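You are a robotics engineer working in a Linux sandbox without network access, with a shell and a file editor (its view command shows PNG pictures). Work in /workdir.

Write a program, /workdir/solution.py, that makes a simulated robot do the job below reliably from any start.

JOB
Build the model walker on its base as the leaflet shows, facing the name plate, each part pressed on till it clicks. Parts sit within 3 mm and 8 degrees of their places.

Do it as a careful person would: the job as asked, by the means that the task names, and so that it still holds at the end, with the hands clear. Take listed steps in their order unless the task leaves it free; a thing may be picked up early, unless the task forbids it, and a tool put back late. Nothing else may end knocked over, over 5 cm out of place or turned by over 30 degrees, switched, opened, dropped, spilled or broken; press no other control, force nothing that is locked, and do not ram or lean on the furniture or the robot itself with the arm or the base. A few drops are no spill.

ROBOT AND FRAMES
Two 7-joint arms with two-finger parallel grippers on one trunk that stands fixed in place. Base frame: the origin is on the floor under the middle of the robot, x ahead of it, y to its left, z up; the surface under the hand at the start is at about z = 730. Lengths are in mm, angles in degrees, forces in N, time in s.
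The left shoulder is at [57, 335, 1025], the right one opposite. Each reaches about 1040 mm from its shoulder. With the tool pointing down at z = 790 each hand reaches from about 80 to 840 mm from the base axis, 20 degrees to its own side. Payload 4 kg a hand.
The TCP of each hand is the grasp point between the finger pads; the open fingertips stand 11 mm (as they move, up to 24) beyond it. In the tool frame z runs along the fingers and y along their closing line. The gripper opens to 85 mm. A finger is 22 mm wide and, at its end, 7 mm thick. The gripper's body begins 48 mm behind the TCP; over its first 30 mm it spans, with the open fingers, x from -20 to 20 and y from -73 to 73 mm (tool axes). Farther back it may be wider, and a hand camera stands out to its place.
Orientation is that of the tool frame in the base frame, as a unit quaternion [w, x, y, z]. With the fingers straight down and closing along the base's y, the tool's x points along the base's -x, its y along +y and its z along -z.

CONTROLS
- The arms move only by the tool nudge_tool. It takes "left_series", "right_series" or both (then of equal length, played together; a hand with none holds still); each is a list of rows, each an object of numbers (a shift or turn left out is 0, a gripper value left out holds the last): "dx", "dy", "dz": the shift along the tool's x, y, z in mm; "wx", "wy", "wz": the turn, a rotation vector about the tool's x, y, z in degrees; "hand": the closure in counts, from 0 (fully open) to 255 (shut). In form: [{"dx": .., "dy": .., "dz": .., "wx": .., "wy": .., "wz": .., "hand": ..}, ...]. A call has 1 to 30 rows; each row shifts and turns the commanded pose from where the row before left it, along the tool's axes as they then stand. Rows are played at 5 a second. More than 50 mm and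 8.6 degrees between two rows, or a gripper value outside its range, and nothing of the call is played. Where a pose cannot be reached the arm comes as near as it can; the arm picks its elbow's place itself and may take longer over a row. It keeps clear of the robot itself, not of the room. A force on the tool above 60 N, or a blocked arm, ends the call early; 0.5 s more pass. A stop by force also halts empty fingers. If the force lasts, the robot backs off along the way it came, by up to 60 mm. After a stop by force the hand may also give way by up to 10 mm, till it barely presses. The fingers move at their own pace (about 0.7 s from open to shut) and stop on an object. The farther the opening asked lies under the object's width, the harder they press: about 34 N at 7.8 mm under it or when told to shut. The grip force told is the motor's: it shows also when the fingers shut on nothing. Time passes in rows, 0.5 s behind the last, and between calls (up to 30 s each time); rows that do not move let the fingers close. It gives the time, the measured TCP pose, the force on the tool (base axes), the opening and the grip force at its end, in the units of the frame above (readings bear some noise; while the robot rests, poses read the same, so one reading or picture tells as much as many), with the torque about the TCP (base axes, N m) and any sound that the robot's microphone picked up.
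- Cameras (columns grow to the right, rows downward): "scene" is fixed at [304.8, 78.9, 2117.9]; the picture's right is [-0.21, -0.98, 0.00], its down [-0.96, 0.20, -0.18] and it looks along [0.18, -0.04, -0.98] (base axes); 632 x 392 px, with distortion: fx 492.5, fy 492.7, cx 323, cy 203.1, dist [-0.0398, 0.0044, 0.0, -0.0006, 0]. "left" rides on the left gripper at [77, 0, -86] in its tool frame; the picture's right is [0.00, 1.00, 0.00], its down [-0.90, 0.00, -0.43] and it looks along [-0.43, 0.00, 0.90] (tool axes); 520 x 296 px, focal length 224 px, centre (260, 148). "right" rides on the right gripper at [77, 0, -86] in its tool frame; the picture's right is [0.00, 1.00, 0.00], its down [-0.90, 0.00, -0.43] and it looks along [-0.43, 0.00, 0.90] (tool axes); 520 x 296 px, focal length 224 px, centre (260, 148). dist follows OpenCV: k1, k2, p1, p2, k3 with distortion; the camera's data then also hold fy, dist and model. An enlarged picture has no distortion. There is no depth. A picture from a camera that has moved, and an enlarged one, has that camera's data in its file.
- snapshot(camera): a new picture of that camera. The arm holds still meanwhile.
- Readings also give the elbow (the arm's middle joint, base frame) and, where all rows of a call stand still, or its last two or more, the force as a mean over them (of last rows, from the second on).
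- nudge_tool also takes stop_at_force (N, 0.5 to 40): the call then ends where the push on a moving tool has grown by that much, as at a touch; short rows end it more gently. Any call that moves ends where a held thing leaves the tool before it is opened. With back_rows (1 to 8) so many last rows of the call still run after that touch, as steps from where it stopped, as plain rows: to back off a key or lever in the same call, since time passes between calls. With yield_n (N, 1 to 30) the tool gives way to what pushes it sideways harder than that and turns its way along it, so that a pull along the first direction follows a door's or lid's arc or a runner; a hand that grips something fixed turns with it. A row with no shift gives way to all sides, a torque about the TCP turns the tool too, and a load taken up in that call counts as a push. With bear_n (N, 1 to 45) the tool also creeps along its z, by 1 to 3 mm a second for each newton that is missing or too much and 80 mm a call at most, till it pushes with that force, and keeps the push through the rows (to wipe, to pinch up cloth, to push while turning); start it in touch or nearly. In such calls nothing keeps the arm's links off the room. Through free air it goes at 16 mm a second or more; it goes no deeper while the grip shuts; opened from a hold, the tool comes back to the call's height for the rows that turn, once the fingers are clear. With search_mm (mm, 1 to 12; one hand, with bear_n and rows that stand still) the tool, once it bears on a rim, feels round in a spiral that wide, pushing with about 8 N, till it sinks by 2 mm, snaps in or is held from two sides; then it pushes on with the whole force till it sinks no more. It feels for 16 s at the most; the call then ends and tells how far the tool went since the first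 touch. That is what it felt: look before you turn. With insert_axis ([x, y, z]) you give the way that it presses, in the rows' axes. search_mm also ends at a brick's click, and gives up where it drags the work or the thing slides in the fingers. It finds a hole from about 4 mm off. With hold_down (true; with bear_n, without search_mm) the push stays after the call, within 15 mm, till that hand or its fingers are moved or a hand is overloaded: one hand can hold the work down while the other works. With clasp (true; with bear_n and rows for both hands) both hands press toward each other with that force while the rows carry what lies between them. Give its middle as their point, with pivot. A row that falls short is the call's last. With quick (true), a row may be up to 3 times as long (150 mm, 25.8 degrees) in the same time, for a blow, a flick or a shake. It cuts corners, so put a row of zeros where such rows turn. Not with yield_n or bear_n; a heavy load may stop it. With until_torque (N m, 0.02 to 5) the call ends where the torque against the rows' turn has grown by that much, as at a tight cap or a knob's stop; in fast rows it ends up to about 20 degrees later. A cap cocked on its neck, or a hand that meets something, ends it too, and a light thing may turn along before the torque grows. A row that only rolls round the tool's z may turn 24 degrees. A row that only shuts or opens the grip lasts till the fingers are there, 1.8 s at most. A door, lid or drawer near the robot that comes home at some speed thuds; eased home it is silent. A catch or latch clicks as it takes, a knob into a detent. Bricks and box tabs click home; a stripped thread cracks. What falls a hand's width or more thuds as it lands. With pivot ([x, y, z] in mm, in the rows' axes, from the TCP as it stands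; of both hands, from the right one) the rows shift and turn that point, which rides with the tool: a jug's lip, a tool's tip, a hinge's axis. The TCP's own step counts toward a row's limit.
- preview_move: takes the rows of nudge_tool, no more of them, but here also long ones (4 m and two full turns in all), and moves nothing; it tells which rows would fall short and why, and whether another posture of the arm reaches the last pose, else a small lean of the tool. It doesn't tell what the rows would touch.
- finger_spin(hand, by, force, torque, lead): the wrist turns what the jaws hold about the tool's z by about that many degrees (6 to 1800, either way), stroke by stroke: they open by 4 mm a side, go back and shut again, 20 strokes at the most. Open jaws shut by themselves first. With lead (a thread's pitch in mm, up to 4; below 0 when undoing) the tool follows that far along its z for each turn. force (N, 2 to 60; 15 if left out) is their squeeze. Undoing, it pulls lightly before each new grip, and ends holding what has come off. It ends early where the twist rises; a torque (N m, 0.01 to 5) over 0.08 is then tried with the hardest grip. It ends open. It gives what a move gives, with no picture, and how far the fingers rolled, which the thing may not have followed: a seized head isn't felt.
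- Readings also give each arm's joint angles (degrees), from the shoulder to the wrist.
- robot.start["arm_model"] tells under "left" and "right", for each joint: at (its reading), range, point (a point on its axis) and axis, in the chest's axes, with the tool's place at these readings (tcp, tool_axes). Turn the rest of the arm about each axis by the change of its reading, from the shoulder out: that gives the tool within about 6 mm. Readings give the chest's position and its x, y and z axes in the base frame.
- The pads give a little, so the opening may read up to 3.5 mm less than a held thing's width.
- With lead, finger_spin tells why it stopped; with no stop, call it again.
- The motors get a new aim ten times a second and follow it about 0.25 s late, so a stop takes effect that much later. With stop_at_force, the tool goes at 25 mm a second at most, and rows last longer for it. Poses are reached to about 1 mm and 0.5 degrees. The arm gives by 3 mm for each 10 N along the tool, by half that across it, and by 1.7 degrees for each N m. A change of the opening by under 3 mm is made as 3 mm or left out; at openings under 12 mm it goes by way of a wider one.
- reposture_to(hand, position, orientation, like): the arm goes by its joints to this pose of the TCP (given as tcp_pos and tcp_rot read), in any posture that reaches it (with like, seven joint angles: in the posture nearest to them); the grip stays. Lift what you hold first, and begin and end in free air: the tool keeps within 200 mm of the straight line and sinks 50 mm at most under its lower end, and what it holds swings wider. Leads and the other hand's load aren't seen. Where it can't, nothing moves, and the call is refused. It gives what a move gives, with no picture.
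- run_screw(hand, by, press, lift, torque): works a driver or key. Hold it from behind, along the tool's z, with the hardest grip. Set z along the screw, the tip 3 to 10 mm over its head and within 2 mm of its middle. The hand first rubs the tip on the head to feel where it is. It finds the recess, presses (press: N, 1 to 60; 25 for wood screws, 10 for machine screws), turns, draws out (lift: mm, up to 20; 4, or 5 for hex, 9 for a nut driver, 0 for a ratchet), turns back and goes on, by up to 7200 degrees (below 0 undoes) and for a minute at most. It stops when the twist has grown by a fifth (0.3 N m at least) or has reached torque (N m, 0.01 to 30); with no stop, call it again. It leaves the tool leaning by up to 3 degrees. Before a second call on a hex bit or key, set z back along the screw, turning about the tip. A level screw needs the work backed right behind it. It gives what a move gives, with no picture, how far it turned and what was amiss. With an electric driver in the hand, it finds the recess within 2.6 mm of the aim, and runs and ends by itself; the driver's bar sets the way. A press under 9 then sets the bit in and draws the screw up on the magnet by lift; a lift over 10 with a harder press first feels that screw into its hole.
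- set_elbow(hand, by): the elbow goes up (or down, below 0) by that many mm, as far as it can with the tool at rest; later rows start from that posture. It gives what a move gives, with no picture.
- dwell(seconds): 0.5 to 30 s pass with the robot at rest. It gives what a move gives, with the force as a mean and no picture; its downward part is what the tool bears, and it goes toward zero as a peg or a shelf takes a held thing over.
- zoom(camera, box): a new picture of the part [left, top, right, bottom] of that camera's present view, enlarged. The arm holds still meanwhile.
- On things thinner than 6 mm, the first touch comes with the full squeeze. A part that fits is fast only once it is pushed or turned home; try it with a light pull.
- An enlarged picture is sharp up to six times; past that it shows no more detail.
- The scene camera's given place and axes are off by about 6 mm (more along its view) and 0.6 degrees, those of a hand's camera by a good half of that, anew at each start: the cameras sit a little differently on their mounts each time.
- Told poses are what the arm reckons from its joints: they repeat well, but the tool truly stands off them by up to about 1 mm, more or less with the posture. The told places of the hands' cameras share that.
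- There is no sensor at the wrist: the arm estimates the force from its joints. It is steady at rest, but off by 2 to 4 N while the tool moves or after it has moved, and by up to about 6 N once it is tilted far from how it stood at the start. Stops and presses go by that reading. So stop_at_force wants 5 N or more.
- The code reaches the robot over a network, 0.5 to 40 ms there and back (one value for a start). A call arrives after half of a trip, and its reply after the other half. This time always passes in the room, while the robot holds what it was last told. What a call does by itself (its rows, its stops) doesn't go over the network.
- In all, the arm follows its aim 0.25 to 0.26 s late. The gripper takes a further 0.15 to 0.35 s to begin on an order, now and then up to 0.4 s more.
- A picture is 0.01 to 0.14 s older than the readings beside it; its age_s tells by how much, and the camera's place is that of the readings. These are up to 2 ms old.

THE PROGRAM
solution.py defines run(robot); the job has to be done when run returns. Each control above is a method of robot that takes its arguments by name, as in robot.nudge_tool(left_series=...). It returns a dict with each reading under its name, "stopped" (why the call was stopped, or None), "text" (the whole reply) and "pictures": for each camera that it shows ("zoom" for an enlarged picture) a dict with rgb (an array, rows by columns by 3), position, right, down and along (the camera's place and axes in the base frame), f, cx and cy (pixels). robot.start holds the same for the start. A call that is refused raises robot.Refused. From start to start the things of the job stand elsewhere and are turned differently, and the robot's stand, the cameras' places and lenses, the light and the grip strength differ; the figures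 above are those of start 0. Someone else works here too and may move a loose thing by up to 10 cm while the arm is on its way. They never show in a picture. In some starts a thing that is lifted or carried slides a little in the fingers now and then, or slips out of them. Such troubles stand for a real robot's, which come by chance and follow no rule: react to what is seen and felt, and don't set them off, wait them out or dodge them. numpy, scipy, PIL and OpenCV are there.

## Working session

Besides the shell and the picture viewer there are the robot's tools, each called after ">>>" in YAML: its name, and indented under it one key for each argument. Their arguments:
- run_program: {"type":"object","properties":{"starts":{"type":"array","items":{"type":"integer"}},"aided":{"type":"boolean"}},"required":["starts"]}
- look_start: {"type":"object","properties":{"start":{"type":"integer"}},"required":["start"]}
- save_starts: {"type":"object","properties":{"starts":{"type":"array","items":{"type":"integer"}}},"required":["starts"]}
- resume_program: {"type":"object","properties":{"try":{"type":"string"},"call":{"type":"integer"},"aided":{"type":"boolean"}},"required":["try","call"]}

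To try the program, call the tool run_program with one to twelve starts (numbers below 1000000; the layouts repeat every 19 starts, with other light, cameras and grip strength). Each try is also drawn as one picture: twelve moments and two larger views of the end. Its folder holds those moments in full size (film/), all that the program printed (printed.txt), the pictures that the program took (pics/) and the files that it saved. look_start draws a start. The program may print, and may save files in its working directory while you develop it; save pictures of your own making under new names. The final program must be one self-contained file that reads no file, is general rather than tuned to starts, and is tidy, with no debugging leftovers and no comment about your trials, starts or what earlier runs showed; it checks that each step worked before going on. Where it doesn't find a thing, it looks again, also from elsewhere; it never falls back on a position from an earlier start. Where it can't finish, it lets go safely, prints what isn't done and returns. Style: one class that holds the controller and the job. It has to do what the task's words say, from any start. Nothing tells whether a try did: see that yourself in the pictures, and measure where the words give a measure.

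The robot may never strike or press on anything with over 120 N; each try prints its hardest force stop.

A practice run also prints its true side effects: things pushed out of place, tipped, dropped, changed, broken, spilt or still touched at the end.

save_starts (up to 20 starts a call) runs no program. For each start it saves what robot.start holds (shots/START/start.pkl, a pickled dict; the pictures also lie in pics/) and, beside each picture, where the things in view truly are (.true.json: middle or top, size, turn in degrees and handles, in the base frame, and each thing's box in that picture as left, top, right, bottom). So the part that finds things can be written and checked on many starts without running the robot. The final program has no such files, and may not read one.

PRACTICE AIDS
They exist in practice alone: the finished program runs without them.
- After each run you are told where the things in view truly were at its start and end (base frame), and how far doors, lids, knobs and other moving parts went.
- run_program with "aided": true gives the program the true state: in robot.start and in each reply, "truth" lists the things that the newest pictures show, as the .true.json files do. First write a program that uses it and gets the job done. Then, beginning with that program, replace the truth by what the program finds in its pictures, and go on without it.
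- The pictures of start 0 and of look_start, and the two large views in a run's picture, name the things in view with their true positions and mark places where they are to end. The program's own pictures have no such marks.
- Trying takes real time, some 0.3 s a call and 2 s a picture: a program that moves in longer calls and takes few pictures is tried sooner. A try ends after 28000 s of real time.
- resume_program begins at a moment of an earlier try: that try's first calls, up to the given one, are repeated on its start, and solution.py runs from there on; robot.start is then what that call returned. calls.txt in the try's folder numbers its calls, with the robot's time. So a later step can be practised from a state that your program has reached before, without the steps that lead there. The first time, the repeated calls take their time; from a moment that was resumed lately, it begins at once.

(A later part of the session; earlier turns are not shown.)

```bash
cd /workdir/dev; cat src/a_geometry.py src/b_vision.py
```

```text
"""Build the model walker on its base: legs, hip, torso, arms and head, each pressed on till it clicks.

The parts are known by their shapes. They are found in the pictures by their outlines and then measured
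by fitting their edges. A planner picks hand and grip, and sets a part down in between where no single
grip suits both the way it lies and its seat. Poses are 4 x 4 matrices, in mm; angles are in degrees.
"""
from types import SimpleNamespace as Record

import cv2
import numpy as np
from numpy.linalg import inv, norm
from scipy.spatial import ConvexHull
from scipy.spatial.transform import Rotation

TABLE = 730.0
HANDS = ("left", "right")


# ---------------------------------------------------------------- poses

def unit(v):
    return v / (norm(v, axis=-1, keepdims=True) + 1e-12)


def dot(a, b):
    return (a * b).sum(-1)


def frame(place=(0, 0, 0), axes=np.eye(3)):
    pose = np.eye(4)
    pose[:3, :3], pose[:3, 3] = axes, place
    return pose


def shift(x=0.0, y=0.0, z=0.0):
    return frame((x, y, z))


def turn(axis, angle):
    return frame(axes=Rotation.from_euler(axis, angle, degrees=True).as_matrix())


def twist(step):
    """The pose made by a shift and a rotation vector."""
    return frame(step[:3], Rotation.from_rotvec(step[3:], degrees=True).as_matrix())


def untwist(pose):
    return np.r_[pose[:3, 3], Rotation.from_matrix(pose[:3, :3]).as_rotvec(degrees=True)]


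def swing(a, b):
    """The least rotation that takes direction a to direction b."""
    return frame(axes=Rotation.align_vectors([b], [a])[0].as_matrix())


def upright(pose):
    """The pose stood exactly on the table."""
    return shift(*pose[:2, 3], TABLE) @ turn("z", np.degrees(np.arctan2(pose[1, 0], pose[0, 0])))


def apply(pose, points):
    return np.asarray(points) @ np.swapaxes(pose[..., :3, :3], -1, -2) + (
        pose[..., None, :3, 3] if pose.ndim > 2 else pose[:3, 3])


def apart(a, b, point=(0, 0, 0)):
    """How far two poses differ: mm at the given point, and degrees."""
    return norm(apply(a, point) - apply(b, point)), norm(untwist(inv(a) @ b)[3:])


def line(a, b, stride=30.0, swerve=8.0):
    """Poses in even steps from a (left out) to b."""
    step = untwist(inv(a) @ b)
    count = int(max(norm(step[:3]) / stride, norm(step[3:]) / swerve)) + 1
    return [a @ twist(step * (i + 1) / count) for i in range(count)]


# ---------------------------------------------------------------- shapes

BACKGROUND, TAN, ORANGE, TEAL, DARK, SOIL, YELLOW, BLACK, HOLLOW, FINGER = range(10)
RGB = np.array([[82, 82, 82], [190, 158, 100], [190, 85, 36], [25, 110, 135], [55, 55, 55], [172, 128, 80],
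                [160, 135, 30], [25, 25, 25], [70, 55, 30], [40, 40, 40]], float)


def solid(colour, rings, bevel=0.0):
    """A convex body whose corners lie on rings of equal length."""
    count, size = np.shape(rings)[:2]
    corners = np.array(rings, float).reshape(-1, 3)
    faces = [[r * size + i, r * size + (i + 1) % size, (r + 1) * size + (i + 1) % size, (r + 1) * size + i]
             for r in range(count - 1) for i in range(size)]
    faces += [list(range(size)), list(range((count - 1) * size, count * size))]
    middle = corners.mean(0)
    centres = np.array([corners[f].mean(0) for f in faces])
    normals = unit(np.array([np.cross(corners[f[len(f) // 2]] - corners[f[0]],
                                      corners[f[-(len(f) // 4)]] - corners[f[len(f) // 4]]) for f in faces]))
    normals *= np.sign(dot(centres - middle, normals))[:, None]
    sides = {}
    for number, face in enumerate(faces):
        for ends in zip(face, face[1:] + face[:1]):
            sides.setdefault(tuple(sorted(ends)), []).append(number)
    return Record(colour=colour, corners=corners, faces=faces, normals=normals, offsets=dot(normals, centres),
                  edges=np.array([[*ends, *pair] for ends, pair in sides.items()]), bevel=bevel, trim=False,
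                  middle=middle, radius=norm(corners - middle, axis=1).max())


def loft(colour, *levels, bevel=0.0):
    """A body through level rectangles, each given as z, middle x, middle y, width and depth."""
    return solid(colour, [[[x + a * w / 2, y + b * d / 2, z] for a, b in ((-1, -1), (1, -1), (1, 1), (-1, 1))]
                          for z, x, y, w, d in levels], bevel)


def box(colour, xs, ys, zs, bevel=1.0):
    return loft(colour, *[(z, np.mean(xs), np.mean(ys), np.ptp(xs), np.ptp(ys)) for z in zs], bevel=bevel)


def drum(colour, axis, centre, *levels, sides=12):
    """A round body along axis 0, 1 or 2; each level is a place on that axis and a radius."""
    angles = np.arange(sides) * 2 * np.pi / sides
    return solid(colour, [np.roll(np.c_[centre[0] + r * np.cos(angles), centre[1] + r * np.sin(angles),
                                        np.full(sides, at)], axis + 1, 1) for at, r in levels])


def peg(x, y, z, width=8.0, height=9.0):
    return loft(DARK, (z, x, y, width, width), (z + height - 2, x, y, width, width),
                (z + height, x, y, width - 2.3, width - 2.3))


def trim(body):
    """Mark a body as ornament: it is seen, but bears nothing."""
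    body.trim = True
    return body


def socket(x, width):
    return trim(box(HOLLOW, (x - width / 2, x + width / 2), (-width / 2, width / 2), (-0.03, 0.7), 0))


def skin_of(bodies, pitch=1.0):
    """Points all over the outside of the bodies, and their colours."""
    points, colours = [], []
    for body in bodies:
        for face, normal in zip(body.faces, body.normals):
            ring = body.corners[face]
            first = unit(ring[1] - ring[0])
            axes = np.array([first, np.cross(normal, first)])
            flat = (ring - ring[0]) @ axes.T
            ticks = [np.linspace(low, high, int((high - low) / pitch) + 2)
                     for low, high in zip(flat.min(0), flat.max(0))]
            grid = ring[0] + np.stack(np.meshgrid(*ticks), -1).reshape(-1, 2) @ axes
            grid = grid[(grid @ body.normals.T - body.offsets).max(1) < 0.3]
            points.append(grid)
            colours.append(np.full(len(grid), body.colour))
    points, colours = np.vstack(points), np.concatenate(colours)
    outside = np.all([(points @ b.normals.T - b.offsets).max(1) > -0.02 - 0.3 * (colours == b.colour)
                      for b in bodies], 0)
    return points[outside], colours[outside]


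def edges_of(bodies, pitch=1.7):
    """Samples along all edges: the axis of the rounding, its way, both faces' normals and its radius."""
    rows = []
    for body in bodies:
        for a, b, left, right in body.edges:
            start, span = body.corners[a], body.corners[b] - body.corners[a]
            one, two = body.normals[left], body.normals[right]
            count = max(1, int((norm(span) - 2 * body.bevel) / pitch))
            core = start + np.outer(np.arange(1, count + 1) / (count + 1), span)
            core -= body.bevel * (one + two) / (1 + one @ two)
            rows.append(np.c_[core, np.tile(np.r_[unit(span), one, two, body.bevel], (count, 1))])
    return np.vstack(rows)


def rests_of(corners, centre):
    """The ways a shape lies stably on a level top at z = 0, with its centre over the origin."""
    found = []
    for up in -ConvexHull(corners).equations[:, :3]:
        pose = swing(up, (0, 0, 1)) @ frame(-centre)
        points = apply(pose, corners)
        low = points[:, 2].min()
        foot = cv2.convexHull(points[points[:, 2] < low + 0.4, :2].astype(np.float32))
        found.append((cv2.pointPolygonTest(foot, (0, 0), True), shift(z=-low) @ pose))
    rests = []
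    for margin, pose in sorted(found, key=lambda item: -item[0]):
        if margin > 0.5 and all(pose[2, :3] @ other[2, :3] < 0.985 for other in rests):
            rests.append(pose)
    return rests


def part(bodies, seat=(0, 0, 0), parents=(), pinches=(), beside=(), handles=(), laid=(0, 0, 1), hover=(0, 0, 16),
         peg_height=9.0, overhung=False):
    """A part of the kit, with its origin at the mouth of its socket and the walker's axes.

    seat: its origin on the finished walker; parents: the parts it is pressed onto; pinches: pairs of
    faces to hold it by, as axis, middle and width; beside: other parts to keep in view at its joint;
    handles: more pinches, fit only to shift it on the table; laid: the side that is up when it is laid
    out; hover: where it waits, from its seat, before it is pressed on; overhung: pressing it tips the
    parts under it, whose joints then bear less.
    """
    firm = [body for body in bodies if not body.trim]
    corners = np.vstack([body.corners for body in firm])
    centre = np.average([body.middle for body in firm], 0, [ConvexHull(body.corners).volume for body in firm])
    rests = sorted(rests_of(corners, centre), key=lambda rest: -rest[2, :3] @ laid)
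    skin, colours = skin_of(bodies)
    return Record(bodies=bodies, corners=corners, centre=centre, rests=rests, skin=skin, colours=colours,
                  shell=skin_of(firm)[0], edges=edges_of(bodies), radius=norm(corners - centre, axis=1).max(),
                  seat=shift(*seat), parents=parents, pinches=pinches, beside=beside, handles=handles,
                  hover=shift(*hover), peg_height=peg_height, overhung=overhung, most=21.0 if overhung else 26.0,
                  crown=corners[corners[:, 2] > corners[:, 2].max() - 0.5].mean(0))


def leg(seat, knee, top, *extra):
    bodies = [box(TAN, (-11.9, 11.9), (-12, 19.2), (0, 13)),
              solid(DARK, [[[-w, y, 0], [w, y, 0], [w, y, h], [-w, y, h]]
                           for w, y, h in ((11.9, -12, 13), (11.7, -22.8, 3.9))]),
              loft(TAN, (13, 0, 2.1, 13, 14), (38.1, 0, knee, 15.9, 19), bevel=0.2),
              loft(TAN, (38.1, 0, knee, 12.7, 14.1), (60.1, 0, top, 16, 17.6), bevel=0.2),
              box(DARK, (-8.5, 8.5), (top - 9, top + 9), (60.1, 70.2)), peg(0, top, 70.2),
              trim(drum(DARK, 0, (2, 16), (-7.6, 4.5), (7.6, 4.5))),
              trim(drum(DARK, 0, (knee, 38.2), (-8.7, 6), (8.7, 6))), socket(0, 10), *extra]
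    return part(bodies, seat, ("base",), [("x", (0, top, 65), 17), ("y", (0, top, 65), 18)],
                handles=[("y", (0, -1.8, 4), 42)], laid=(1, 0, 0))


def arm(side, *tool):
    bodies = [box(ORANGE, (-7.05, 7.05), (-11, 11), (0, 14)),
              box(TAN, (side * 7.6, side * 20.8), (-8.1, 8.1), (-29, 11.8)),
              box(TAN, (side * 7.55, side * 26.55), (-28.1, 12.9), (-44.3, -28.3)),
              trim(drum(DARK, 0, (0, 3.8), (side * 19.6, 5.5), (side * 21.6, 5.5))),
              trim(drum(DARK, 0, (3, -36.4), (side * 25.1, 5.5), (side * 27.1, 5.5))), socket(0, 8), *tool]
    pinches = [("y", (0, 0, 7), 22), ("x", (side * 6.9, 0, 6), 27.9), ("x", (side * 17, -8, -36), 19)]
    handles = [("y", (side * 14.2, 0, -14), 16.2), ("z", (side * 17, -20, -36.3), 16)]
    return part(bodies, (side * 32, 0, 128), ("torso",), pinches, ("hip",), handles, laid=(1, 0, 0),
                hover=(side * 12, 0, 15), peg_height=7.0, overhung=True)


def kit():
    """The parts in the leaflet's order. The walker faces -y, where the base has its name plate."""
    return {
        "base": part([drum(BLACK, 2, (0, 0), (0, 62.3), (13, 58), sides=48),
                      drum(SOIL, 2, (0, 0), (12, 56), (14, 56), sides=48),
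                      box(ORANGE, (-20.2, 20.2), (-62.9, -57.9), (1.8, 12), 0.5),
                      peg(-21, -12, 14, 7.8, 8.8), peg(21, 12, 14, 7.8, 8.8)]),
        "bent leg": leg((-21, -12, 14), -8.1, 11.9, box(ORANGE, (-7.1, 7.1), (-20.2, -16.1), (32.1, 45.1))),
        "straight leg": leg((21, 12, 14), -5, -12),
        "hip": part([box(TAN, (-31.1, 31.1), (-12, 12), (0, 16)), box(ORANGE, (-10, 10), (-15.6, -12), (1.2, 15.2)),
                     peg(0, 0, 16, 10), socket(-21, 10), socket(21, 10)],
                    (0, 0, 84), ("bent leg", "straight leg"), [("y", (0, -1.8, 8), 27.6), ("x", (0, 0, 8), 62.2)]),
        "torso": part([box(DARK, (-16.1, 16.1), (-12.7, 12.7), (0, 12.2)),
                       loft(TAN, (12.2, 0, 0, 38.9, 30.3), (20.6, 0, -1.6, 48.2, 35.3), (35.9, 0, -1.6, 48.2, 35.3),
                            (42, 0, 0.8, 42.7, 30.7), bevel=1),
                       box(DARK, (-15, 15), (16, 23.8), (13.9, 38)), peg(0, 0, 42),
                       trim(box(ORANGE, (-20.1, 4.8), (-19.3, -18.3), (21.4, 34.5), 0)),
                       *[box(DARK, (side * 23, side * 38.1), (-8, 8), (18, 28)) for side in (-1, 1)],
                       *[peg(side * 32, 0, 28, 6, 7) for side in (-1, 1)], socket(0, 12)],
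                      (0, 0, 100), ("hip",), [("y", (0, 2.3, 28), 43.1), ("x", (0, 0, 23), 76.2)],
                      ("bent leg", "straight leg")),
        "claw arm": arm(-1, *[box(DARK, (x - 2, x + 2), (-42.2, -28.1), (-41.1, -31.4), 0.5) for x in (-23.7, -10.4)]),
        "lamp arm": arm(1, drum(DARK, 1, (-36.3, 17.05), (-36.8, 6.5), (-28.1, 6.1)),
                        trim(drum(YELLOW, 1, (-36.3, 17.05), (-37.1, 6.2), (-36.8, 6.2)))),
        "head": part([box(TAN, (-13, 13), (-13, 13), (0, 13.3)),
                      loft(TAN, (13.3, 0, 0, 26, 26), (21, 0, 1.9, 20.6, 18.7), bevel=1),
                      box(TEAL, (-10.5, 10.5), (-15, -13), (4.4, 11.4), 0.7), socket(0, 10)],
                     (0, 0, 142), ("torso",), [("x", (0, 0, 7), 26), ("y", (0, -1, 8), 28)],
                     ("claw arm", "lamp arm")),
    }


def joined(parts):
    """The shape of the given parts on their seats."""
    bodies = []
    for piece in parts:
        place = piece.seat[:3, 3]
        bodies += [Record(**{**vars(body), "corners": body.corners + place, "middle": body.middle + place,
                             "offsets": body.offsets + body.normals @ place}) for body in piece.bodies]
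    whole = {key: np.vstack([apply(piece.seat, getattr(piece, key)) for piece in parts])
             for key in ("corners", "skin", "shell")}
    return Record(bodies=bodies, edges=edges_of(bodies), centre=parts[-1].seat[:3, 3] * (0, 0, 1),
                  colours=np.concatenate([piece.colours for piece in parts]), rests=[np.eye(4)], **whole)


# ---------------------------------------------------------------- seeing

OPPONENT = np.array([[0.117, 0.117, 0.117], [0.7, 0, -0.7], [0.4, -0.8, 0.4]])
TINTS = np.zeros((len(RGB), 4), np.float32)
TINTS[[TAN, YELLOW], 0], TINTS[SOIL, 1], TINTS[ORANGE, 2], TINTS[TEAL, 3] = 1, 1, 1.4, 1.8
SOIL_HUE = 0.495
LIKELY, SURE = 0.95, 1.15  # scores of a fit, by colours and edges
PLAIN = 0.5  # the share of its edges that show a part to be there
STANDING = np.array([20, 20, 0.01, 0.01, 0.01, 20])
ON_TABLE = np.array([20, 20, 0.7, 0.7, 0.7, 20])
HELD_FAST = np.array([3, 3, 0.02, 0.05, 0.05, 0.1])
PIVOTED = np.array([4, 1, 0.02, 1.2, 10, 1.2])
IN_FINGERS = np.array([4, 0.8, 4, 1.2, 10, 1.2])
IN_JOINT = np.array([4, 4, 0.3, 3, 3, 3])
ANYHOW = np.array([10, 10, 4, 12, 12, 20])


def white_balance(rgb):
    """Gains that make the picture's dull mid-tones grey."""
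    pixels = cv2.blur(rgb.astype(np.float32), (3, 3)).reshape(-1, 3)
    gains = np.ones(3)
    for spread in (0.14, 0.07, 0.04):
        share = pixels * gains / ((pixels * gains).sum(1, keepdims=True) + 1)
        dull = (np.ptp(share, axis=1) < spread) & (pixels.mean(1) > 35) & (pixels.max(1) < 240)
        if dull.sum() > 500:
            grey = np.median(pixels[dull] / pixels[dull].mean(1, keepdims=True), 0)
            gains = 1 / grey
    return gains


def camera_pose(picture):
    u, _, v = np.linalg.svd(np.array([picture["right"], picture["down"], picture["along"]]).T)
    return frame(picture["position"], u @ v)


def hue_of(rgb):
    """From about 0.36 for the parts' tan to 0.68 for their orange."""
    return (rgb[..., 0] - rgb[..., 1]) / np.maximum(rgb[..., 0] - rgb[..., 2], 1)


def lens_of(picture):
    return {"f": picture["f"], "middle": np.array([picture["cx"], picture["cy"]]) - 0.5,
            "size": np.array(picture["rgb"].shape[1::-1])}


def develop(picture, camera, rim=None):
    """A view: the camera's pose and lens, opponent colours for edges, and each pixel's share in the kit's tints."""
    rgb = (cv2.GaussianBlur(picture["rgb"].astype(np.float32), (0, 0), 0.8) * camera.gains).astype(np.float32)
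    red, green, blue = np.moveaxis(rgb / (rgb.sum(2, keepdims=True) + 25), 2, 0)
    warm = np.clip((red - blue - 0.055) / 0.06, 0, 1)
    redder, orange = [np.clip((hue_of(rgb) - start) / 0.06, 0, 1) for start in (0.42, 0.55)]
    teal = np.clip((blue - red - 0.03) / 0.07, 0, 1) * (blue > 0.9 * green)
    tints = np.dstack([warm * (1 - redder), warm * (redder - orange), warm * orange, teal]) * TINTS.max(0)
    return Record(**lens_of(picture), pose=camera_pose(picture) @ camera.correction, rgb=rgb, tints=tints,
                  shades=(rgb @ OPPONENT.T).astype(np.float32), hiding=[], rim=rim)


def project(view, points):
    local = apply(inv(view.pose), points)
    return local[..., :2] / np.maximum(local[..., 2:], 1) * view.f + view.middle


def rays_through(view, pixels):
    flat = (pixels - view.middle) / view.f
    return unit(np.concatenate([flat, np.ones(flat.shape[:-1] + (1,))], -1)) @ view.pose[:3, :3].T


def over_table(view, points):
    """Whether the lines of sight through the points end on the table, not on the floor, whose wood is tan too."""
    eye = view.pose[:3, 3]
    ends = eye + (points - eye) * (TABLE - eye[2]) / np.minimum((points - eye)[..., 2:], -1e-6)
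    return (ends - view.rim[:3, 3]) @ view.rim[:3, 0] > 4


def sample(image, pixels):
    return cv2.remap(image, pixels.astype(np.float32), None, cv2.INTER_LINEAR)


def in_picture(view, pixels, border=0):
    return ((pixels >= border) & (pixels <= view.size - 1 - border)).all(-1)


def cast(things, eye, rays, inset=0.0):
    """For each ray the depth, the colour and the number of the first of the things (shape, pose) that it meets."""
    depth, colour, owner = np.full(len(rays), np.inf), np.zeros(len(rays), int), np.full(len(rays), -1)
    for number, (shape, pose) in enumerate(things):
        origin, ways = apply(inv(pose), eye), rays @ pose[:3, :3]
        for body in shape.bodies:
            to = body.middle - origin
            near = np.nonzero(to @ to - (ways @ to) ** 2 < body.radius ** 2)[0]
            slope = ways[near] @ body.normals.T + 1e-12
            at = (body.offsets - inset - body.normals @ origin) / slope
            enter, leave = np.where(slope < 0, at, -np.inf).max(1), np.where(slope > 0, at, np.inf).min(1)
            hit = (enter < leave) & (enter > 0) & (enter < depth[near])
            depth[near[hit]], colour[near[hit]], owner[near[hit]] = enter[hit], body.colour, number
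    return depth, colour, owner


def visible_edges(view, shape, pose, others):
    """The shape's edge samples that the view shows, in the shape's frame, with the colour step due across each."""
    eye = view.pose[:3, 3]
    core, along, one, two, bevel = np.split(shape.edges, [3, 6, 9, 12], 1)
    sight = core - apply(inv(pose), eye)
    front_one, front_two = dot(sight, one) < 0, dot(sight, two) < 0
    across = unit(np.cross(sight, along))
    across *= np.sign(dot(across, one + two))[:, None]
    rim = front_one ^ front_two
    points = core + bevel * np.where(rim[:, None], across, unit(one + two))
    keep = rim | (front_one & front_two & (dot(one, two) < 0.9))
    keep &= in_picture(view, project(view, apply(pose, points)), 5) & (abs(dot(unit(sight), along)) < 0.97)
    points, across, along = points[keep], across[keep], along[keep]
    things = [(shape, pose), *others, *view.hiding]
    sight = apply(pose, points) - eye
    keep = cast(things, eye, unit(sight), 0.3)[0] > norm(sight, axis=1) - 0.5
    points, across, along = points[keep], across[keep], along[keep]
    inner, outer = [cast(things, eye, unit(apply(pose, points + side * across) - eye))[1] for side in (-0.8, 0.8)]
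    keep = (inner != FINGER) & (outer != FINGER)
    step = (RGB[outer] - RGB[inner])[keep] @ OPPONENT.T
    coloured = norm(step[:, 1:], axis=1) > 20
    return Record(points=points[keep], across=across[keep], along=along[keep], step=unit(step), coloured=coloured,
                  worth=np.where(coloured, 1, np.where(inner == outer, 0.3, 0.5)[keep]))


def match_edges(view, edges, pose, reach):
    """For each edge sample: its place, its cross direction, how far across it the picture's edge lies, and a weight."""
    points, across, along = apply(pose, edges.points), edges.across @ pose[:3, :3].T, edges.along @ pose[:3, :3].T
    pixel = apply(inv(view.pose), points)[:, 2].mean() / view.f
    half = int(max(2, reach / pixel))
    ticks = np.arange(-half - 2, half + 3) * pixel
    probes = points[:, None] + across[:, None] * ticks[:, None]
    profile = np.mean([sample(view.shades, project(view, probes + side * along[:, None]))
                       for side in (-0.6, 0, 0.6)], 0)
    slope = (profile[:, 2:] - profile[:, :-2]) / 2
    answer = np.where(edges.coloured[:, None], dot(slope, edges.step[:, None]), 2 * abs(slope[..., 0]))
    before, here, after = answer[:, :-2], answer[:, 1:-1], answer[:, 2:]
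    peaks = np.where((here >= after) & (here > before), here, 0) * np.exp(-(ticks[2:-2] / (half * pixel)) ** 2)
    best = np.arange(len(points)), peaks.argmax(1)
    bend = np.minimum(before[best] - 2 * here[best] + after[best], -1e-6)
    offset = ticks[2:-2][best[1]] + pixel * np.clip((before[best] - after[best]) / (2 * bend), -0.5, 0.5)
    strength = np.clip((here[best] - 0.7) / np.where(edges.coloured, 3.5, 2.5), 0, 1) * (peaks[best] > 0)
    return points, across, offset, edges.worth * strength


def lever(axes, points, across):
    """How far a small twist about the given axes moves the points along their cross directions."""
    across = across @ axes[:3, :3]
    return np.c_[across, np.radians(np.cross(apply(inv(axes), points), across))]


def fit(views, shape, pose, spread, axes=np.eye(4), others=(), reaches=(4, 2, 1), mount=None):
    """Refine a pose by the edges in the views; return it with the share of edges that then agree.

    spread is how far the given pose may be off, along and about the given axes. With mount, how far
    the camera's place on the hand may be off, that place is refined too and written into the views.
    """
    axes = frame(apply(pose, shape.centre), axes[:3, :3])
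    first, cameras, total, agree = pose, [view.pose for view in views], np.zeros(12), 0.0
    prior = 1 / np.r_[spread, np.full(6, 1e-4) if mount is None else mount] ** 2
    for reach in reaches:
        seen = [visible_edges(view, shape, pose, others) for view in views]
        if min(len(edges.points) for edges in seen) < 12:
            return pose, 0.0
        for _ in range(3):
            matrix, vector, shares = np.diag(prior), -prior * total, []
            for view, edges in zip(views, seen):
                points, across, offset, weight = match_edges(view, edges, pose, reach)
                shares.append((weight * np.exp(-(offset / 0.6) ** 2)).sum() / edges.worth.sum())
                weight = weight / (1 + (offset / (0.3 * reach)) ** 2) / (0.4 * reach) ** 2
                rows = np.c_[lever(axes, points, across), -lever(view.pose, points, across)]
                matrix, vector = matrix + rows.T @ (rows * weight[:, None]), vector + rows.T @ (weight * offset)
            total = total + np.linalg.solve(matrix, vector)
            pose, agree = axes @ twist(total[:6]) @ inv(axes) @ first, min(shares)
            if mount is not None:
                for view, camera in zip(views, cameras):
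                    view.pose = camera @ twist(total[6:])
    return pose, agree


def overlap(view, shape, pose, others=()):
    """How well the colours in and closely round the shape agree with the view, from 0 to 1."""
    outline = project(view, apply(pose, shape.corners))
    low, high = outline.min(0), outline.max(0)
    rim = 0.06 * (high - low).max()
    pixels = np.stack(np.meshgrid(*np.linspace(low - rim, high + rim, 72).T), -1)
    rays = rays_through(view, pixels).reshape(-1, 3)
    _, colour, owner = cast([(shape, pose), *others, *view.hiding], view.pose[:3, 3], rays)
    own = (owner == 0).reshape(72, 72)
    near = cv2.dilate(own.astype(np.uint8), np.ones((7, 7))).ravel() > 0
    counted = near & (colour != FINGER) & (colour != HOLLOW) & in_picture(view, pixels).ravel()
    counted &= np.where(owner < 0, over_table(view, view.pose[:3, 3] + rays), (owner == 0) | ~TINTS[colour].any(1))
    due, seen = TINTS[colour[counted]], sample(view.tints, pixels).reshape(-1, 4)[counted]
    return 2 * (due * seen).sum() / ((due ** 2).sum() + (seen ** 2).sum() + 30)


def without(view, things):
    """The view with the tints of known things blanked, but for the base's soil."""
    mask = np.zeros(view.size[::-1], np.uint8)
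    for shape, pose in things:
        for body in shape.bodies:
            if body.colour != SOIL and TINTS[body.colour].any():
                grown = body.middle + (body.corners - body.middle) * (1 + 2.5 / body.radius)
                outline = np.clip(project(view, apply(pose, grown)), -3000, 3000).astype(np.int32)
                cv2.fillConvexPoly(mask, cv2.convexHull(outline), 1)
    return Record(**{**vars(view), "tints": view.tints * (mask == 0)[..., None]})


def level_grid(low, count, level, cell):
    xs, ys = np.meshgrid(low[0] + cell * np.arange(count[0]), low[1] + cell * np.arange(count[1]))
    return np.dstack([xs, ys, np.full_like(xs, level)])


def from_above(views, grid):
    """The views' tints on a level grid."""
    total, count = 0, 1e-6
    for view in views:
        pixels = project(view, grid)
        shown = in_picture(view, pixels)[..., None]
        tints = sample(view.tints, pixels)
        tints[..., :2] *= over_table(view, grid)[..., None]
        total, count = total + tints * shown, count + shown
    return (total / count).astype(np.float32)


def blobs(views, low, high, tints, cell=2.0):
    """Middle and area of each patch of the given tints between two corners of the table."""
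    grid = level_grid(low, (np.subtract(high, low) / cell).astype(int), TABLE + 15, cell)
    mask = (from_above(views, grid) @ tints > 0.5).astype(np.uint8)
    _, _, stats, middles = cv2.connectedComponentsWithStats(cv2.morphologyEx(mask, cv2.MORPH_CLOSE, np.ones((5, 5))))
    return [(low + cell * middle, area * cell ** 2)
            for middle, area in zip(middles[1:], stats[1:, cv2.CC_STAT_AREA]) if area * cell ** 2 > 200]


def table_rim(view):
    """A frame on the table's front edge, where its white top gives way to the floor; its x points onto the table."""
    rims = np.array([shift(x, 0, TABLE) @ turn("z", angle / 2) for x in range(280, 500, 2) for angle in range(-10, 11)])
    pixels = [project(view, apply(rims, level_grid((x, -300), (1, 61), 0, 10)[:, 0])) for x in (-3.5, 3.5)]
    outer, inner = [sample(view.rgb, at)[..., 2] for at in pixels]
    step = np.clip((inner - outer) / (inner + 10), -0.5, 0.5) * in_picture(view, pixels[0], 2)
    return rims[step.mean(1).argmax()]


def leaflet_foot(views, things):
    """Where the leaflet stands behind the things, by the lower edge of its pictures: y span, x midway, and slope."""
    points = np.vstack([apply(pose, shape.corners)[:, :2] for shape, pose in things])
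    grid = level_grid((points.min(0) + points.max(0)) / 2 + (120, -230), (130, 230), TABLE, 2.0)
    printed = from_above(views, grid) @ (1, 1, 1, 0) > 0.3
    for shape, pose in things:
        outline = project(views[0], apply(pose, shape.corners)).astype(np.float32)
        middle, radius = cv2.minEnclosingCircle(outline)
        printed &= norm(project(views[0], grid) - middle, axis=2) > 1.25 * radius
    xs, ys = grid[cv2.morphologyEx(printed.astype(np.uint8), cv2.MORPH_OPEN, np.ones((3, 3))) > 0][:, :2].T
    if len(xs) < 500:
        return None
    span = np.array([ys.min(), ys.max()])
    x, slope = max((np.percentile(xs - slope * (ys - span.mean()), 0.3), slope) for slope in np.arange(-0.2, 0.2, 0.01))
    return Record(span=span, x=x - 20, slope=slope)


def search(views, shape, rests, spot, radius, floor=TABLE, cell=1.5):
    """Poses of a shape near a spot whose outline suits views from one place: (score, pose), the best first."""
    eye, level, found = views[0].pose[:3, 3], floor + apply(rests[0], shape.centre)[2], []
    pad = int(radius / cell)
    for rest in rests:
        order = np.argsort(apply(rest, shape.skin)[:, 2])
        poses = np.array([shift(*spot, floor) @ turn("z", yaw) @ rest for yaw in range(0, 360, 10)])
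        sight = apply(poses, shape.skin[order]) - eye
        if sight[..., 2].max() > -15:
            continue
        flat = eye[:2] + sight[..., :2] * (level - eye[2]) / sight[..., 2:]
        low = flat.min((0, 1)) - 6 * cell
        cells = np.rint((flat - low) / cell).astype(int)
        count = cells.max((0, 1)) + 7
        image = from_above(views, level_grid(low - pad * cell, count + 2 * pad, level, cell))
        energy, scores = (image ** 2) @ TINTS[shape.colours].any(0).astype(np.float32), []
        for pose, (columns, rows) in zip(poses, np.swapaxes(cells, 1, 2)):
            colours = np.zeros(count[::-1], np.uint8)
            colours[rows, columns] = shape.colours[order]
            colours = np.where(colours, colours, cv2.morphologyEx(colours, cv2.MORPH_CLOSE, np.ones((3, 3))))
            due = cv2.GaussianBlur(TINTS[colours], (0, 0), 0.6)
            near = cv2.dilate((colours > 0).astype(np.float32), np.ones((11, 11)))
            score = 2 * cv2.matchTemplate(image, due, cv2.TM_CCORR) / (
                (due ** 2).sum() + cv2.matchTemplate(energy, near, cv2.TM_CCORR))
            _, best, _, place = cv2.minMaxLoc(score)
            scores.append((best, shift(*(np.array(place) - pad) * cell) @ pose))
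        found += [scores[i - 1] for i in range(len(scores)) if scores[i - 2][0] <= scores[i - 1][0] >= scores[i][0]]
    return sorted(found, key=lambda item: -item[0])
```

```bash
cd /workdir/dev; cat src/c_motion.py; sed -n 1,260p src/d_job.py
```

```text
# ---------------------------------------------------------------- hands, arms and the room

SIDE = {"left": 1, "right": -1}
SHOULDER, UPPER_ARM, FOREARM, WRIST = np.array([60.0, 330, 1025]), 421.0, 314.0, 310.0
READY = np.array([-20.0, 24, -45, 95, 19, 69, 0])
PARKED = np.array([-60.0, 24, -55, 98, 21, 69, 100])
MAP_CORNER, MAP_SIZE = np.array([150, -700]), np.array([900, 1400])
LINE_OF_SIGHT = np.array([-0.62, 0, 0.785])
CLOSING = {"x": turn("z", 90), "y": np.eye(4), "z": turn("x", 90)}

# From cautious to bold: the mm taken to be free round the kit, those kept from loose parts by the fingers and from
# all things by the rest of the hand, and those by which the fingers open wider than a part.
MARGINS = [Record(free=5, fingers=5, hand=9, slack=16), Record(free=50, fingers=2, hand=7, slack=8),
           Record(free=50, fingers=1, hand=2, slack=6)]


def fingertip(gap):
    """How far the fingertips stand beyond the TCP at this opening."""
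    return np.sqrt(57.2 ** 2 - (gap / 2 - 5.4) ** 2) - 32.5


def finger_shape(gap):
    """The fingers and palm, as they hide things from the hand's camera."""
    tip, inner = fingertip(gap), gap / 2
    bodies = [box(FINGER, (-21, 21), (-30, 30), (-90, -47))]
    for side in (-1, 1):
        bodies += [box(FINGER, (-11.5, 11.5), (side * inner, side * (inner + 15)), (tip - 40, tip + 0.7)),
                   loft(FINGER, (tip - 38, 0, side * (inner + 15), 30, 35), (-85, 0, side * 40, 41, 72))]
    return Record(bodies=bodies)


def finger_points(width, gap):
    """Points round the room that the fingers take as they move between a thing's width and a wider gap."""
    points = []
    for back in np.r_[0, 0, 0, 0, 0, 3:39:3, 39:85:5]:
        half, outer = (11, 8) if back < 6 else (11, 15) if back < 39 else (15, 33) if back < 60 else (20, 40)
        ys = np.linspace(width / 2, gap / 2 + outer, 5 if back < 39 else 7)
        points += [(x, side * y, fingertip(width) - back) for x in (-half, half) for side in (-1, 1) for y in ys]
    points += [(x, side * y, fingertip(width)) for x in (-6.6, -2.2, 2.2, 6.6) for side in (-1, 1)
               for y in np.linspace(width / 2, gap / 2 + 8, 5)]
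    return np.unique(points, axis=0)


HAND_POINTS = skin_of([box(DARK, (-20, 20), (-74, 74), (-98, -62)), box(DARK, (-20, 20), (-22, 22), (-62, -48)),
                       box(DARK, (-60, 42), (-42, 42), (-145, -85)), box(DARK, (42, 100), (-16, 16), (-120, -82)),
                       box(DARK, (-48, 88), (-48, 48), (-180, -140)), box(DARK, (-48, 48), (-48, 48), (-360, -180))],
                      pitch=26)[0]


def bulk_of(fingers, piece=None, tool=None):
    """Points round the whole hand, and round the part that it holds with the tool at this pose in the part's frame."""
    return np.vstack([HAND_POINTS, fingers[::2], *([apply(inv(tool), piece.shell[::12])] if piece else [])])


def chain_of(start, hand):
    """The arm's joints in the base frame, from the robot's own model of it."""
    model, chest = start["arm_model"][hand], frame(start["chest position"], np.transpose(start["chest axes"]))
    return Record(side=SIDE[hand], at=np.array(model["at"]), range=np.array(model["range"]),
                  points=apply(chest, model["point"]), axes=unit(model["axis"] @ chest[:3, :3].T),
                  tool=chest @ frame(model["tcp"], Rotation.from_matrix(np.transpose(model["tool_axes"])).as_matrix()))


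def posture(chain, joints):
    """The tool's pose at these joint angles, and a point on each joint and its axis."""
    turns = Rotation.from_rotvec(chain.axes * (joints - chain.at)[:, None], degrees=True).as_matrix()
    pose, points, axes = np.eye(4), np.empty((7, 3)), np.empty((7, 3))
    for i, (point, axis, rotation) in enumerate(zip(chain.points, chain.axes, turns)):
        points[i], axes[i] = pose[:3, :3] @ point + pose[:3, 3], pose[:3, :3] @ axis
        pose = pose @ frame(point - rotation @ point, rotation)
    return pose @ chain.tool, points, axes


def follow(chain, joints, poses, margin=4):
    """The joints after the arm has followed the poses by least motion, or None if it cannot do so with ease."""
    for goal in poses:
        before = joints
        for _ in range(6):
            tool, points, axes = posture(chain, joints)
            error = np.r_[(goal - tool)[:3, 3] / 300, Rotation.from_matrix(goal[:3, :3] @ tool[:3, :3].T).as_rotvec()]
            if norm(error) < 0.004:
                break
            jacobian = np.c_[np.cross(axes, tool[:3, 3] - points) / 300, axes].T
            joints = joints + np.degrees(jacobian.T @ np.linalg.solve(jacobian @ jacobian.T + 1e-5 * np.eye(6), error))
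        else:
            return None
        room = np.minimum(joints - chain.range[:, 0], chain.range[:, 1] - joints)
        elbow, wrist = points[3], points[5]
        if (room.min() < margin or room[3] < margin + 5 or abs(joints - before).max() > 28 or elbow[2] < TABLE + 260
                or wrist[0] < 170 or chain.side * wrist[1] < -330):
            return None
    return joints


def reach_cost(hand, tools, headroom):
    """How awkward the tool poses are for an arm that must also raise them by some headroom."""
    way = tools[:, :3, 2]
    wrist = tools[:, :3, 3] - WRIST * way + (0, 0, headroom)
    span = wrist - SHOULDER * (1, SIDE[hand], 1)
    length, ahead = norm(span, axis=1), unit(span)
    inward = np.minimum((FOREARM ** 2 - UPPER_ARM ** 2 + length ** 2) / (2 * length * FOREARM), 1)
    up = unit((0, 0, 1) - ahead * ahead[:, 2:])
    forearm = ahead * inward[:, None] - up * np.sqrt(np.maximum(1 - inward ** 2, 0))[:, None]
    bend = np.degrees(np.arccos(np.clip(dot(forearm, way), -1, 1)))
    cost = (np.maximum(length - 680, 0) / 35) ** 2 + (np.maximum(bend - 98, 0) / 12) ** 2
    cost += (np.maximum(400 - length, 0) / 80) ** 2 + (np.maximum(-SIDE[hand] * wrist[:, 1], 0) / 250) ** 2
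    fine = (length > 290) & (length < 730) & (bend < 114) & (wrist[:, 0] > 185) & (SIDE[hand] * wrist[:, 1] > -315)
    return np.where(fine, cost, np.inf)


def stamp(points, spread):
    """A height map, 1 mm to a cell, of the points, each widened by spread."""
    heights = np.full(MAP_SIZE, TABLE, np.float32)
    cells = np.clip(np.rint(points[:, :2] - MAP_CORNER).astype(int), 0, MAP_SIZE - 1)
    np.maximum.at(heights, tuple(cells.T), points[:, 2].astype(np.float32))
    return cv2.dilate(heights, cv2.getStructuringElement(cv2.MORPH_ELLIPSE, (2 * spread + 1,) * 2))


def clearance(heights, poses, points):
    """For each pose, how far the points that ride with it stay above a height map."""
    placed = apply(poses.astype(np.float32), points.astype(np.float32))
    cells = np.clip((placed[..., :2] - (MAP_CORNER - 0.5).astype(np.float32)).astype(int), 0, MAP_SIZE - 1)
    return (placed[..., 2] - heights[cells[..., 0], cells[..., 1]]).min(-1)


def surroundings(points, leaflet, spare):
    """A height map of what may stand round the kit: leaflets behind it and other work on both sides.

    Where nothing is known, things are taken to begin that spare distance from the kit's outermost points.
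    """
    xs, ys = [np.arange(size) + corner for size, corner in zip(MAP_SIZE, MAP_CORNER)]
    rim = points[ConvexHull(points[:, :2]).vertices]
    beside = abs(ys[:, None] - rim[:, 1])
    back = (rim[:, 0] + spare - 0.1 * beside).max(1)
    if leaflet:
        foot = np.maximum(leaflet.x + leaflet.slope * (ys - leaflet.span.mean()), (rim[:, 0] + 5 - beside / 2).max(1))
        back = np.where(abs(ys - leaflet.span.mean()) < np.ptp(leaflet.span) / 2 + 70, foot, back)
    aside = np.maximum(rim[:, 1].min() - ys, ys - rim[:, 1].max()) - spare
    return (TABLE + np.maximum(np.clip((xs[:, None] - back) * 2, 0, 290),
                               np.clip((aside - 20) * 1.2, 0, 125))).astype(np.float32)


def routes(start, goal, heights, points):
    """Ways from one tool pose to another that rise over all that is between, one for each sense of rolling."""
    lean = untwist(swing(start[:3, 2], goal[:3, 2]))
    least = untwist(inv(twist(lean) @ start) @ goal)[5]
    for roll in (least, least - 360 * np.sign(least)):
        count = int(max(norm((goal - start)[:3, 3]) / 28, np.hypot(norm(lean), roll) / 8)) + 2
        shares = np.linspace(0, 1, count)
        poses = np.array([twist(lean * share) @ start @ turn("z", roll * share) for share in shares])
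        poses[:, :3, 3] = start[:3, 3] + np.outer(shares, (goal - start)[:3, 3])
        needed = poses[:, 2, 3] + np.maximum(14 - clearance(heights, poses, points), 0)
        poses[:, 2, 3] = np.minimum(np.maximum.accumulate(needed), np.maximum.accumulate(needed[::-1])[::-1])
        stops = [start, *poses, goal]
        yield [pose for a, b in zip(stops, stops[1:]) if norm(a - b) > 1e-3 for pose in line(a, b, 45, 8.5)]


def grips_of(piece, pinches):
    """All sound ways to hold a part: the tool's pose in the part's frame, by direction and depth of reach."""
    grips = []
    sideways, deep = [a.ravel() for a in np.meshgrid(np.arange(-12, 12.1), np.r_[-5:12, 12:25:2])]
    for axis, middle, width in pinches:
        for angle in range(0, 360, 15):
            axes = frame(middle) @ CLOSING[axis] @ turn("y", angle)
            x, y, z = apply(inv(axes), piece.shell).T
            on_face = abs(abs(y) - width / 2) < 0.35
            proud = abs(y) > width / 2 + 0.45
            under = (abs(x[on_face] - sideways[:, None]) < 11) & (z[on_face] < deep[:, None])
            area = np.minimum((under & (y[on_face] > 0)).sum(1), (under & (y[on_face] < 0)).sum(1))
            blocked = ((abs(x[proud] - sideways[:, None]) < 12) & (z[proud] < deep[:, None] + 1)).any(1)
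            depth = deep - z[abs(x) < 35].min()
            good = np.nonzero((area > 25) & ~blocked & (depth < 58))[0]
            if len(good):
                tools = np.array([axes @ shift(sideways[i], 0, deep[i] - fingertip(width)) for i in good])
                cost = 60 / np.minimum(area[good], 300) + (sideways[good] / 14) ** 2 + (deep[good] / 40) ** 2
                grips.append(Record(tools=tools, costs=cost, depths=depth[good], width=width,
                                    firm=(axis, middle, width) in piece.pinches))
    return grips


# ---------------------------------------------------------------- the job

class WalkerBuilder:
    """Finds the kit's parts and presses them together. A step that goes wrong raises RuntimeError."""

    def __init__(self, robot):
        self.robot, self.reading = robot, robot.start
        self.parts = kit()
        self.built = ["base"]
        self.shapes = {"walker": joined([self.parts["base"]]), **self.parts}
        self.poses = {}
        self.chains = {hand: chain_of(robot.start, hand) for hand in HANDS}
        self.aims = {hand: self.tool(hand) for hand in HANDS}
        self.cameras = {name: Record(first=picture, gains=white_balance(picture["rgb"]), correction=np.eye(4))
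                        for name, picture in robot.start["pictures"].items()}
        for hand in HANDS:
            self.cameras[hand].mount = inv(self.tool(hand)) @ camera_pose(self.cameras[hand].first)
        self.hand = None
        self.held = None
        self.clicks = 0
        self.unchecked = False
        self.last_seen = {}
        self.bad_grips = []
        self.rooms = [np.full(MAP_SIZE, TABLE + 125, np.float32)] * len(MARGINS)
        self.rim = self.bounds = None
        self.boldness = 0

    def say(self, text):
        print(f"{self.reading['time_s']:6.1f} s  {text}")

    # ------------------------------------------------------------ moving

    def tool(self, hand=None):
        w, *xyz = self.reading[f"{hand or self.hand}_tcp_rot"]
        return frame(self.reading[f"{hand or self.hand}_tcp_pos"], Rotation.from_quat([*xyz, w]).as_matrix())

    def joints(self, hand=None):
        return np.array(self.reading[f"{hand or self.hand}_joint angles"])

    def gap(self):
        return self.reading[f"{self.hand}_finger_gap"]

    def lift_force(self):
        return self.reading[f"{self.hand}_wrist_force"][2]

    def rows(self, poses):
        steps = [untwist(inv(a) @ b) for a, b in zip([self.aims[self.hand], *poses], poses)]
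        return [dict(zip(("dx", "dy", "dz", "wx", "wy", "wz"), map(float, step))) for step in steps]

    def nudge(self, rows, **options):
        self.reading = self.robot.nudge_tool(**{f"{self.hand}_series": rows}, **options)
        heard = self.reading.get("heard", "")
        self.clicks += "snap" in heard
        if heard not in ("", "snap"): self.say(f"heard {heard!r}")  #DEV
        if self.reading["stopped"] or "pop" in heard:
            self.aims[self.hand] = self.tool()
        self.unchecked |= "pop" in heard
        if self.held and self.gap() < 0.5 * self.held.width:
            name, self.held = self.held.name, None
            self.lose(name, self.tool()[:3, 3])
            raise RuntimeError(f"the {name} slipped out of the fingers")
        if "pop" in heard:
            raise RuntimeError("a joint has come apart")
        return self.reading["stopped"]

    def play(self, poses, **options):
        """Take the working hand through the poses."""
        for first in range(0, len(poses), 30):
            batch = poses[first:first + 30]
            stopped = self.nudge(self.rows(batch), **options)
            if stopped:
                raise RuntimeError(f"the move was {stopped}")
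            self.aims[self.hand] = batch[-1]

    def slide(self, goal, stride=20.0, **options):
        self.play(line(self.aims[self.hand], goal, stride), **options)

    def steer(self, goal):
        """Go to a near pose in free air, and learn how far pushing has made the robot's aim drift."""
        self.slide(goal)
        most = np.array([2.5, 2.5, 1])
        drift = np.clip((self.tool() - goal)[:3, 3], -most, most)
        turned = np.clip(untwist(inv(goal) @ self.tool()), -1.5, 1.5) * (0, 0, 0, 1, 1, 1)
        self.aims[self.hand] = shift(*0.6 * drift) @ goal @ twist(0.6 * turned)

    def set_gap(self, gap):
        self.nudge([{"hand": int(np.clip((85.2 - gap) * 3, 0, 255))}])

    def reachable(self, poses):
        """Ask the robot whether the hand could go through the poses."""
        poses = poses[::-1][::len(poses) // 30 + 1][::-1]
        try:
            reply = self.robot.preview_move(**{f"{self.hand}_series": self.rows(poses)})
        except self.robot.Refused:
            return True
        return "fall short" not in reply["text"]

    def bulk(self):
        fingers = finger_points(self.gap(), self.gap())
        return bulk_of(fingers, self.parts[self.held.name], self.held.tool) if self.held else bulk_of(fingers)

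    @staticmethod
    def ways(chain, joints, start, goal, ground, bulk):
        """The routes between two tool poses that an arm can follow, each with the joints at its end."""
        for poses in routes(start, goal, ground.wide, bulk):
            after = follow(chain, joints, poses)
            if after is not None:
                yield poses, after

    def travel(self, goal):
        """Bring the working hand, with what it holds, over all things to a pose; tell whether there was a way."""
        ground, start, bulk = self.ground(self.held.name if self.held else None), self.aims[self.hand], self.bulk()
        choices = [poses for poses, _ in self.ways(self.chains[self.hand], self.joints(), start, goal, ground, bulk)]
        if self.held and not choices:
            choices = routes(start, goal, ground.wide, bulk)
        for poses in choices:
            if not poses or self.reachable(poses):
                self.play(poses)
                if apart(self.tool(), goal)[0] > 8:
                    self.aims[self.hand] = self.tool()
                    raise RuntimeError("the hand fell short of its pose")
                return True
        return False

    def rise(self):
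        """Draw the working hand up and toward its shoulder, well over all things on the table."""
        self.aims[self.hand] = now = self.tool()
        if now[2, 3] < TABLE + 250:
            back = unit(SHOULDER[:2] * (1, SIDE[self.hand]) - now[:2, 3]) * np.clip(now[0, 3] - 450, 0, 120)
            goal = shift(*back, TABLE + 265 - now[2, 3]) @ now
            if not self.travel(goal):
                self.slide(shift(z=TABLE + 215 - now[2, 3]) @ now, 40)
                self.slide(goal, 40)

    def assume(self, joints):
        """Raise the working hand and put its arm into a known posture."""
        self.rise()
        pose = posture(self.chains[self.hand], joints)[0]
        *xyz, w = Rotation.from_matrix(pose[:3, :3]).as_quat().tolist()
        try:
            self.reading = self.robot.reposture_to(hand=self.hand, position=pose[:3, 3].tolist(),
                                                   orientation=[w, *xyz], like=joints.tolist())
        except self.robot.Refused as refusal:
            raise RuntimeError(f"the arm cannot change its posture: {refusal}") from refusal
        self.aims[self.hand] = self.tool() if self.reading["stopped"] else pose

    def use(self, hand):
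        """Make this the working hand, or none; the one that worked till now is parked."""
        if self.hand not in (None, hand):
            self.assume(np.r_[PARKED[:6], np.clip(self.joints()[6], -120, 120)])
        self.hand = hand

    def go(self, goal):
        """Bring the empty working hand to a pose, if need be by way of its ready posture."""
        if not self.travel(goal):
            self.assume(READY)
            if not self.travel(goal):
                raise RuntimeError("the hand finds no way to its pose")

    # ------------------------------------------------------------ looking

    def zoom(self, name, low, high):
        camera = self.cameras[name]
        size = np.array(camera.first["rgb"].shape[1::-1])
        half = size * np.clip(((high - low) / size).max(), 1 / 6, 1) / 2
        middle = np.clip((low + high) / 2, half, size - half)
        reply = self.robot.zoom(camera=name, box=np.rint(np.r_[middle - half, middle + half]).astype(int).tolist())
        return reply["pictures"]["zoom"]

    def pixels_of(self, name, pose, points):
        return project(Record(**lens_of(self.cameras[name].first), pose=pose), points)

    def look(self, points=None, margin=10.0):
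        """A view from the working hand: of the room round the points, or else as wide as it can be."""
        camera = self.cameras[self.hand]
        if points is None:
            picture = self.robot.snapshot(camera=self.hand)["pictures"][self.hand]
        else:
            around = (points[:, None] + margin * np.r_[np.eye(3), -np.eye(3)]).reshape(-1, 3)
            pixels = self.pixels_of(self.hand, self.tool() @ camera.mount, around)
            picture = self.zoom(self.hand, pixels.min(0), pixels.max(0))
        view = develop(picture, camera, self.rim)
        view.picture, view.tool = picture, camera_pose(picture) @ inv(camera.mount)
        view.hiding = [(finger_shape(self.gap()), view.tool)]
        return view

    def overview(self, low, high):
        """Enlarged views from the scene camera that cover the table between two corners."""
        camera = self.cameras["scene"]
        size = np.array(camera.first["rgb"].shape[1::-1])
        table = level_grid(low, ((high - low) / 10).astype(int) + 1, TABLE + 15, 10).reshape(-1, 3)
        pixels = np.clip(self.pixels_of("scene", camera_pose(camera.first) @ camera.correction, table), 0, size - 1)
        tile, corner = size / 3, pixels.min(0)
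        tiles = np.unique(((pixels - corner) // (tile - 4)), axis=0) * (tile - 4) + corner - 2
        return [develop(self.zoom("scene", at, at + tile), camera, self.rim) for at in tiles]

    def others(self, name):
        """Shape and pose of every known thing but one."""
        poses = {**self.poses, self.held.name: self.held_pose()} if self.held else self.poses
        return [(self.shapes[other], pose) for other, pose in poses.items() if other != name]

    def lose(self, name, spot):
        self.poses.pop(name, None)
        self.last_seen[name] = spot

    def judge(self, view, name, pose, spread, axes=np.eye(4), others=None, reaches=(4, 2, 1)):
        """Fit a thing to a view: its pose, and a score that is over 1 where colours and edges agree with it."""
        others = self.others(name) if others is None else others
        pose, agree = fit([view], self.shapes[name], pose, spread, axes, others, reaches)
        return Record(pose=pose, score=overlap(view, self.shapes[name], pose, others) + 0.6 * agree)

    def levelled(self, name, pose):
        """The pose laid exactly on the table, or None if it is no way for the thing to lie there."""
        shape = self.shapes[name]
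        rest = max(shape.rests, key=lambda rest: rest[2, :3] @ pose[2, :3])
        turned = pose[:3, :3] @ rest[:3, :3].T
        yaw = np.degrees(np.arctan2(turned[1, 0] - turned[0, 1], turned[0, 0] + turned[1, 1]))
        level = turn("z", yaw) @ rest
        level = shift(*(apply(pose, shape.centre) - apply(level, shape.centre))[:2], TABLE) @ level
        distance, angle = apart(level, pose, shape.centre)
        return level if distance < 3 and angle < 5 else None

    def lay(self, name, pose):
        level = self.levelled(name, pose)
        self.poses[name] = pose if level is None else level

    def find_near(self, view, name, radius):
        """The best fit of a thing that lies as it was last seen, but may be shifted and turned on the table."""
        shape, level = self.shapes[name], self.levelled(name, self.poses[name])
        pose, spread = (self.poses[name], ANYHOW) if level is None else (level, ON_TABLE)
        if name == "walker":
            pose, spread = upright(pose), STANDING
        spot = apply(pose, shape.centre)[:2]
        found = search([view], shape, [shift(*-spot, -TABLE) @ pose], spot, radius)
        guesses = [pose] + [guess for score, guess in found[:4] if score > found[0][0] - 0.15]
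        return max((self.judge(view, name, guess, spread) for guess in guesses), key=lambda result: result.score)

    def survey(self):
        """Find the base, the parts and the leaflet in the scene camera's pictures."""
        self.rim = table_rim(develop(self.cameras["scene"].first, self.cameras["scene"]))
        low, high = np.array([330.0, -420]), np.array([880.0, 420])
        views = self.overview(low, high + (100, 0))
        patches = blobs(views, low, high, (1, 1, 1, 0))
        self.poses = {}
        for laid_out in (True, False):
            offers = []
            for name, piece in self.parts.items():
                for spot, area in patches:
                    if name not in self.poses and (area > 6000) == (name == "base"):
                        found = search(views, piece, piece.rests[:1] if laid_out else piece.rests, spot, 14)
                        offers += [(score, name, pose) for score, pose in found[:1] if score > 0.72]
            for _, name, pose in sorted(offers, key=lambda offer: (offer[1] == "head", -offer[0])):
                spot = apply(pose, self.parts[name].centre)
                gaps = [norm((apply(at, shape.shell) - spot)[:, :2], axis=1).min() for shape, at in self.others(name)]
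                if name not in self.poses and min(gaps, default=np.inf) > 6:
                    self.poses[name] = pose
        if "base" not in self.poses:
            raise RuntimeError("the base is not to be seen")
        self.poses["walker"] = self.poses.pop("base")
        self.mark_room(views)
```

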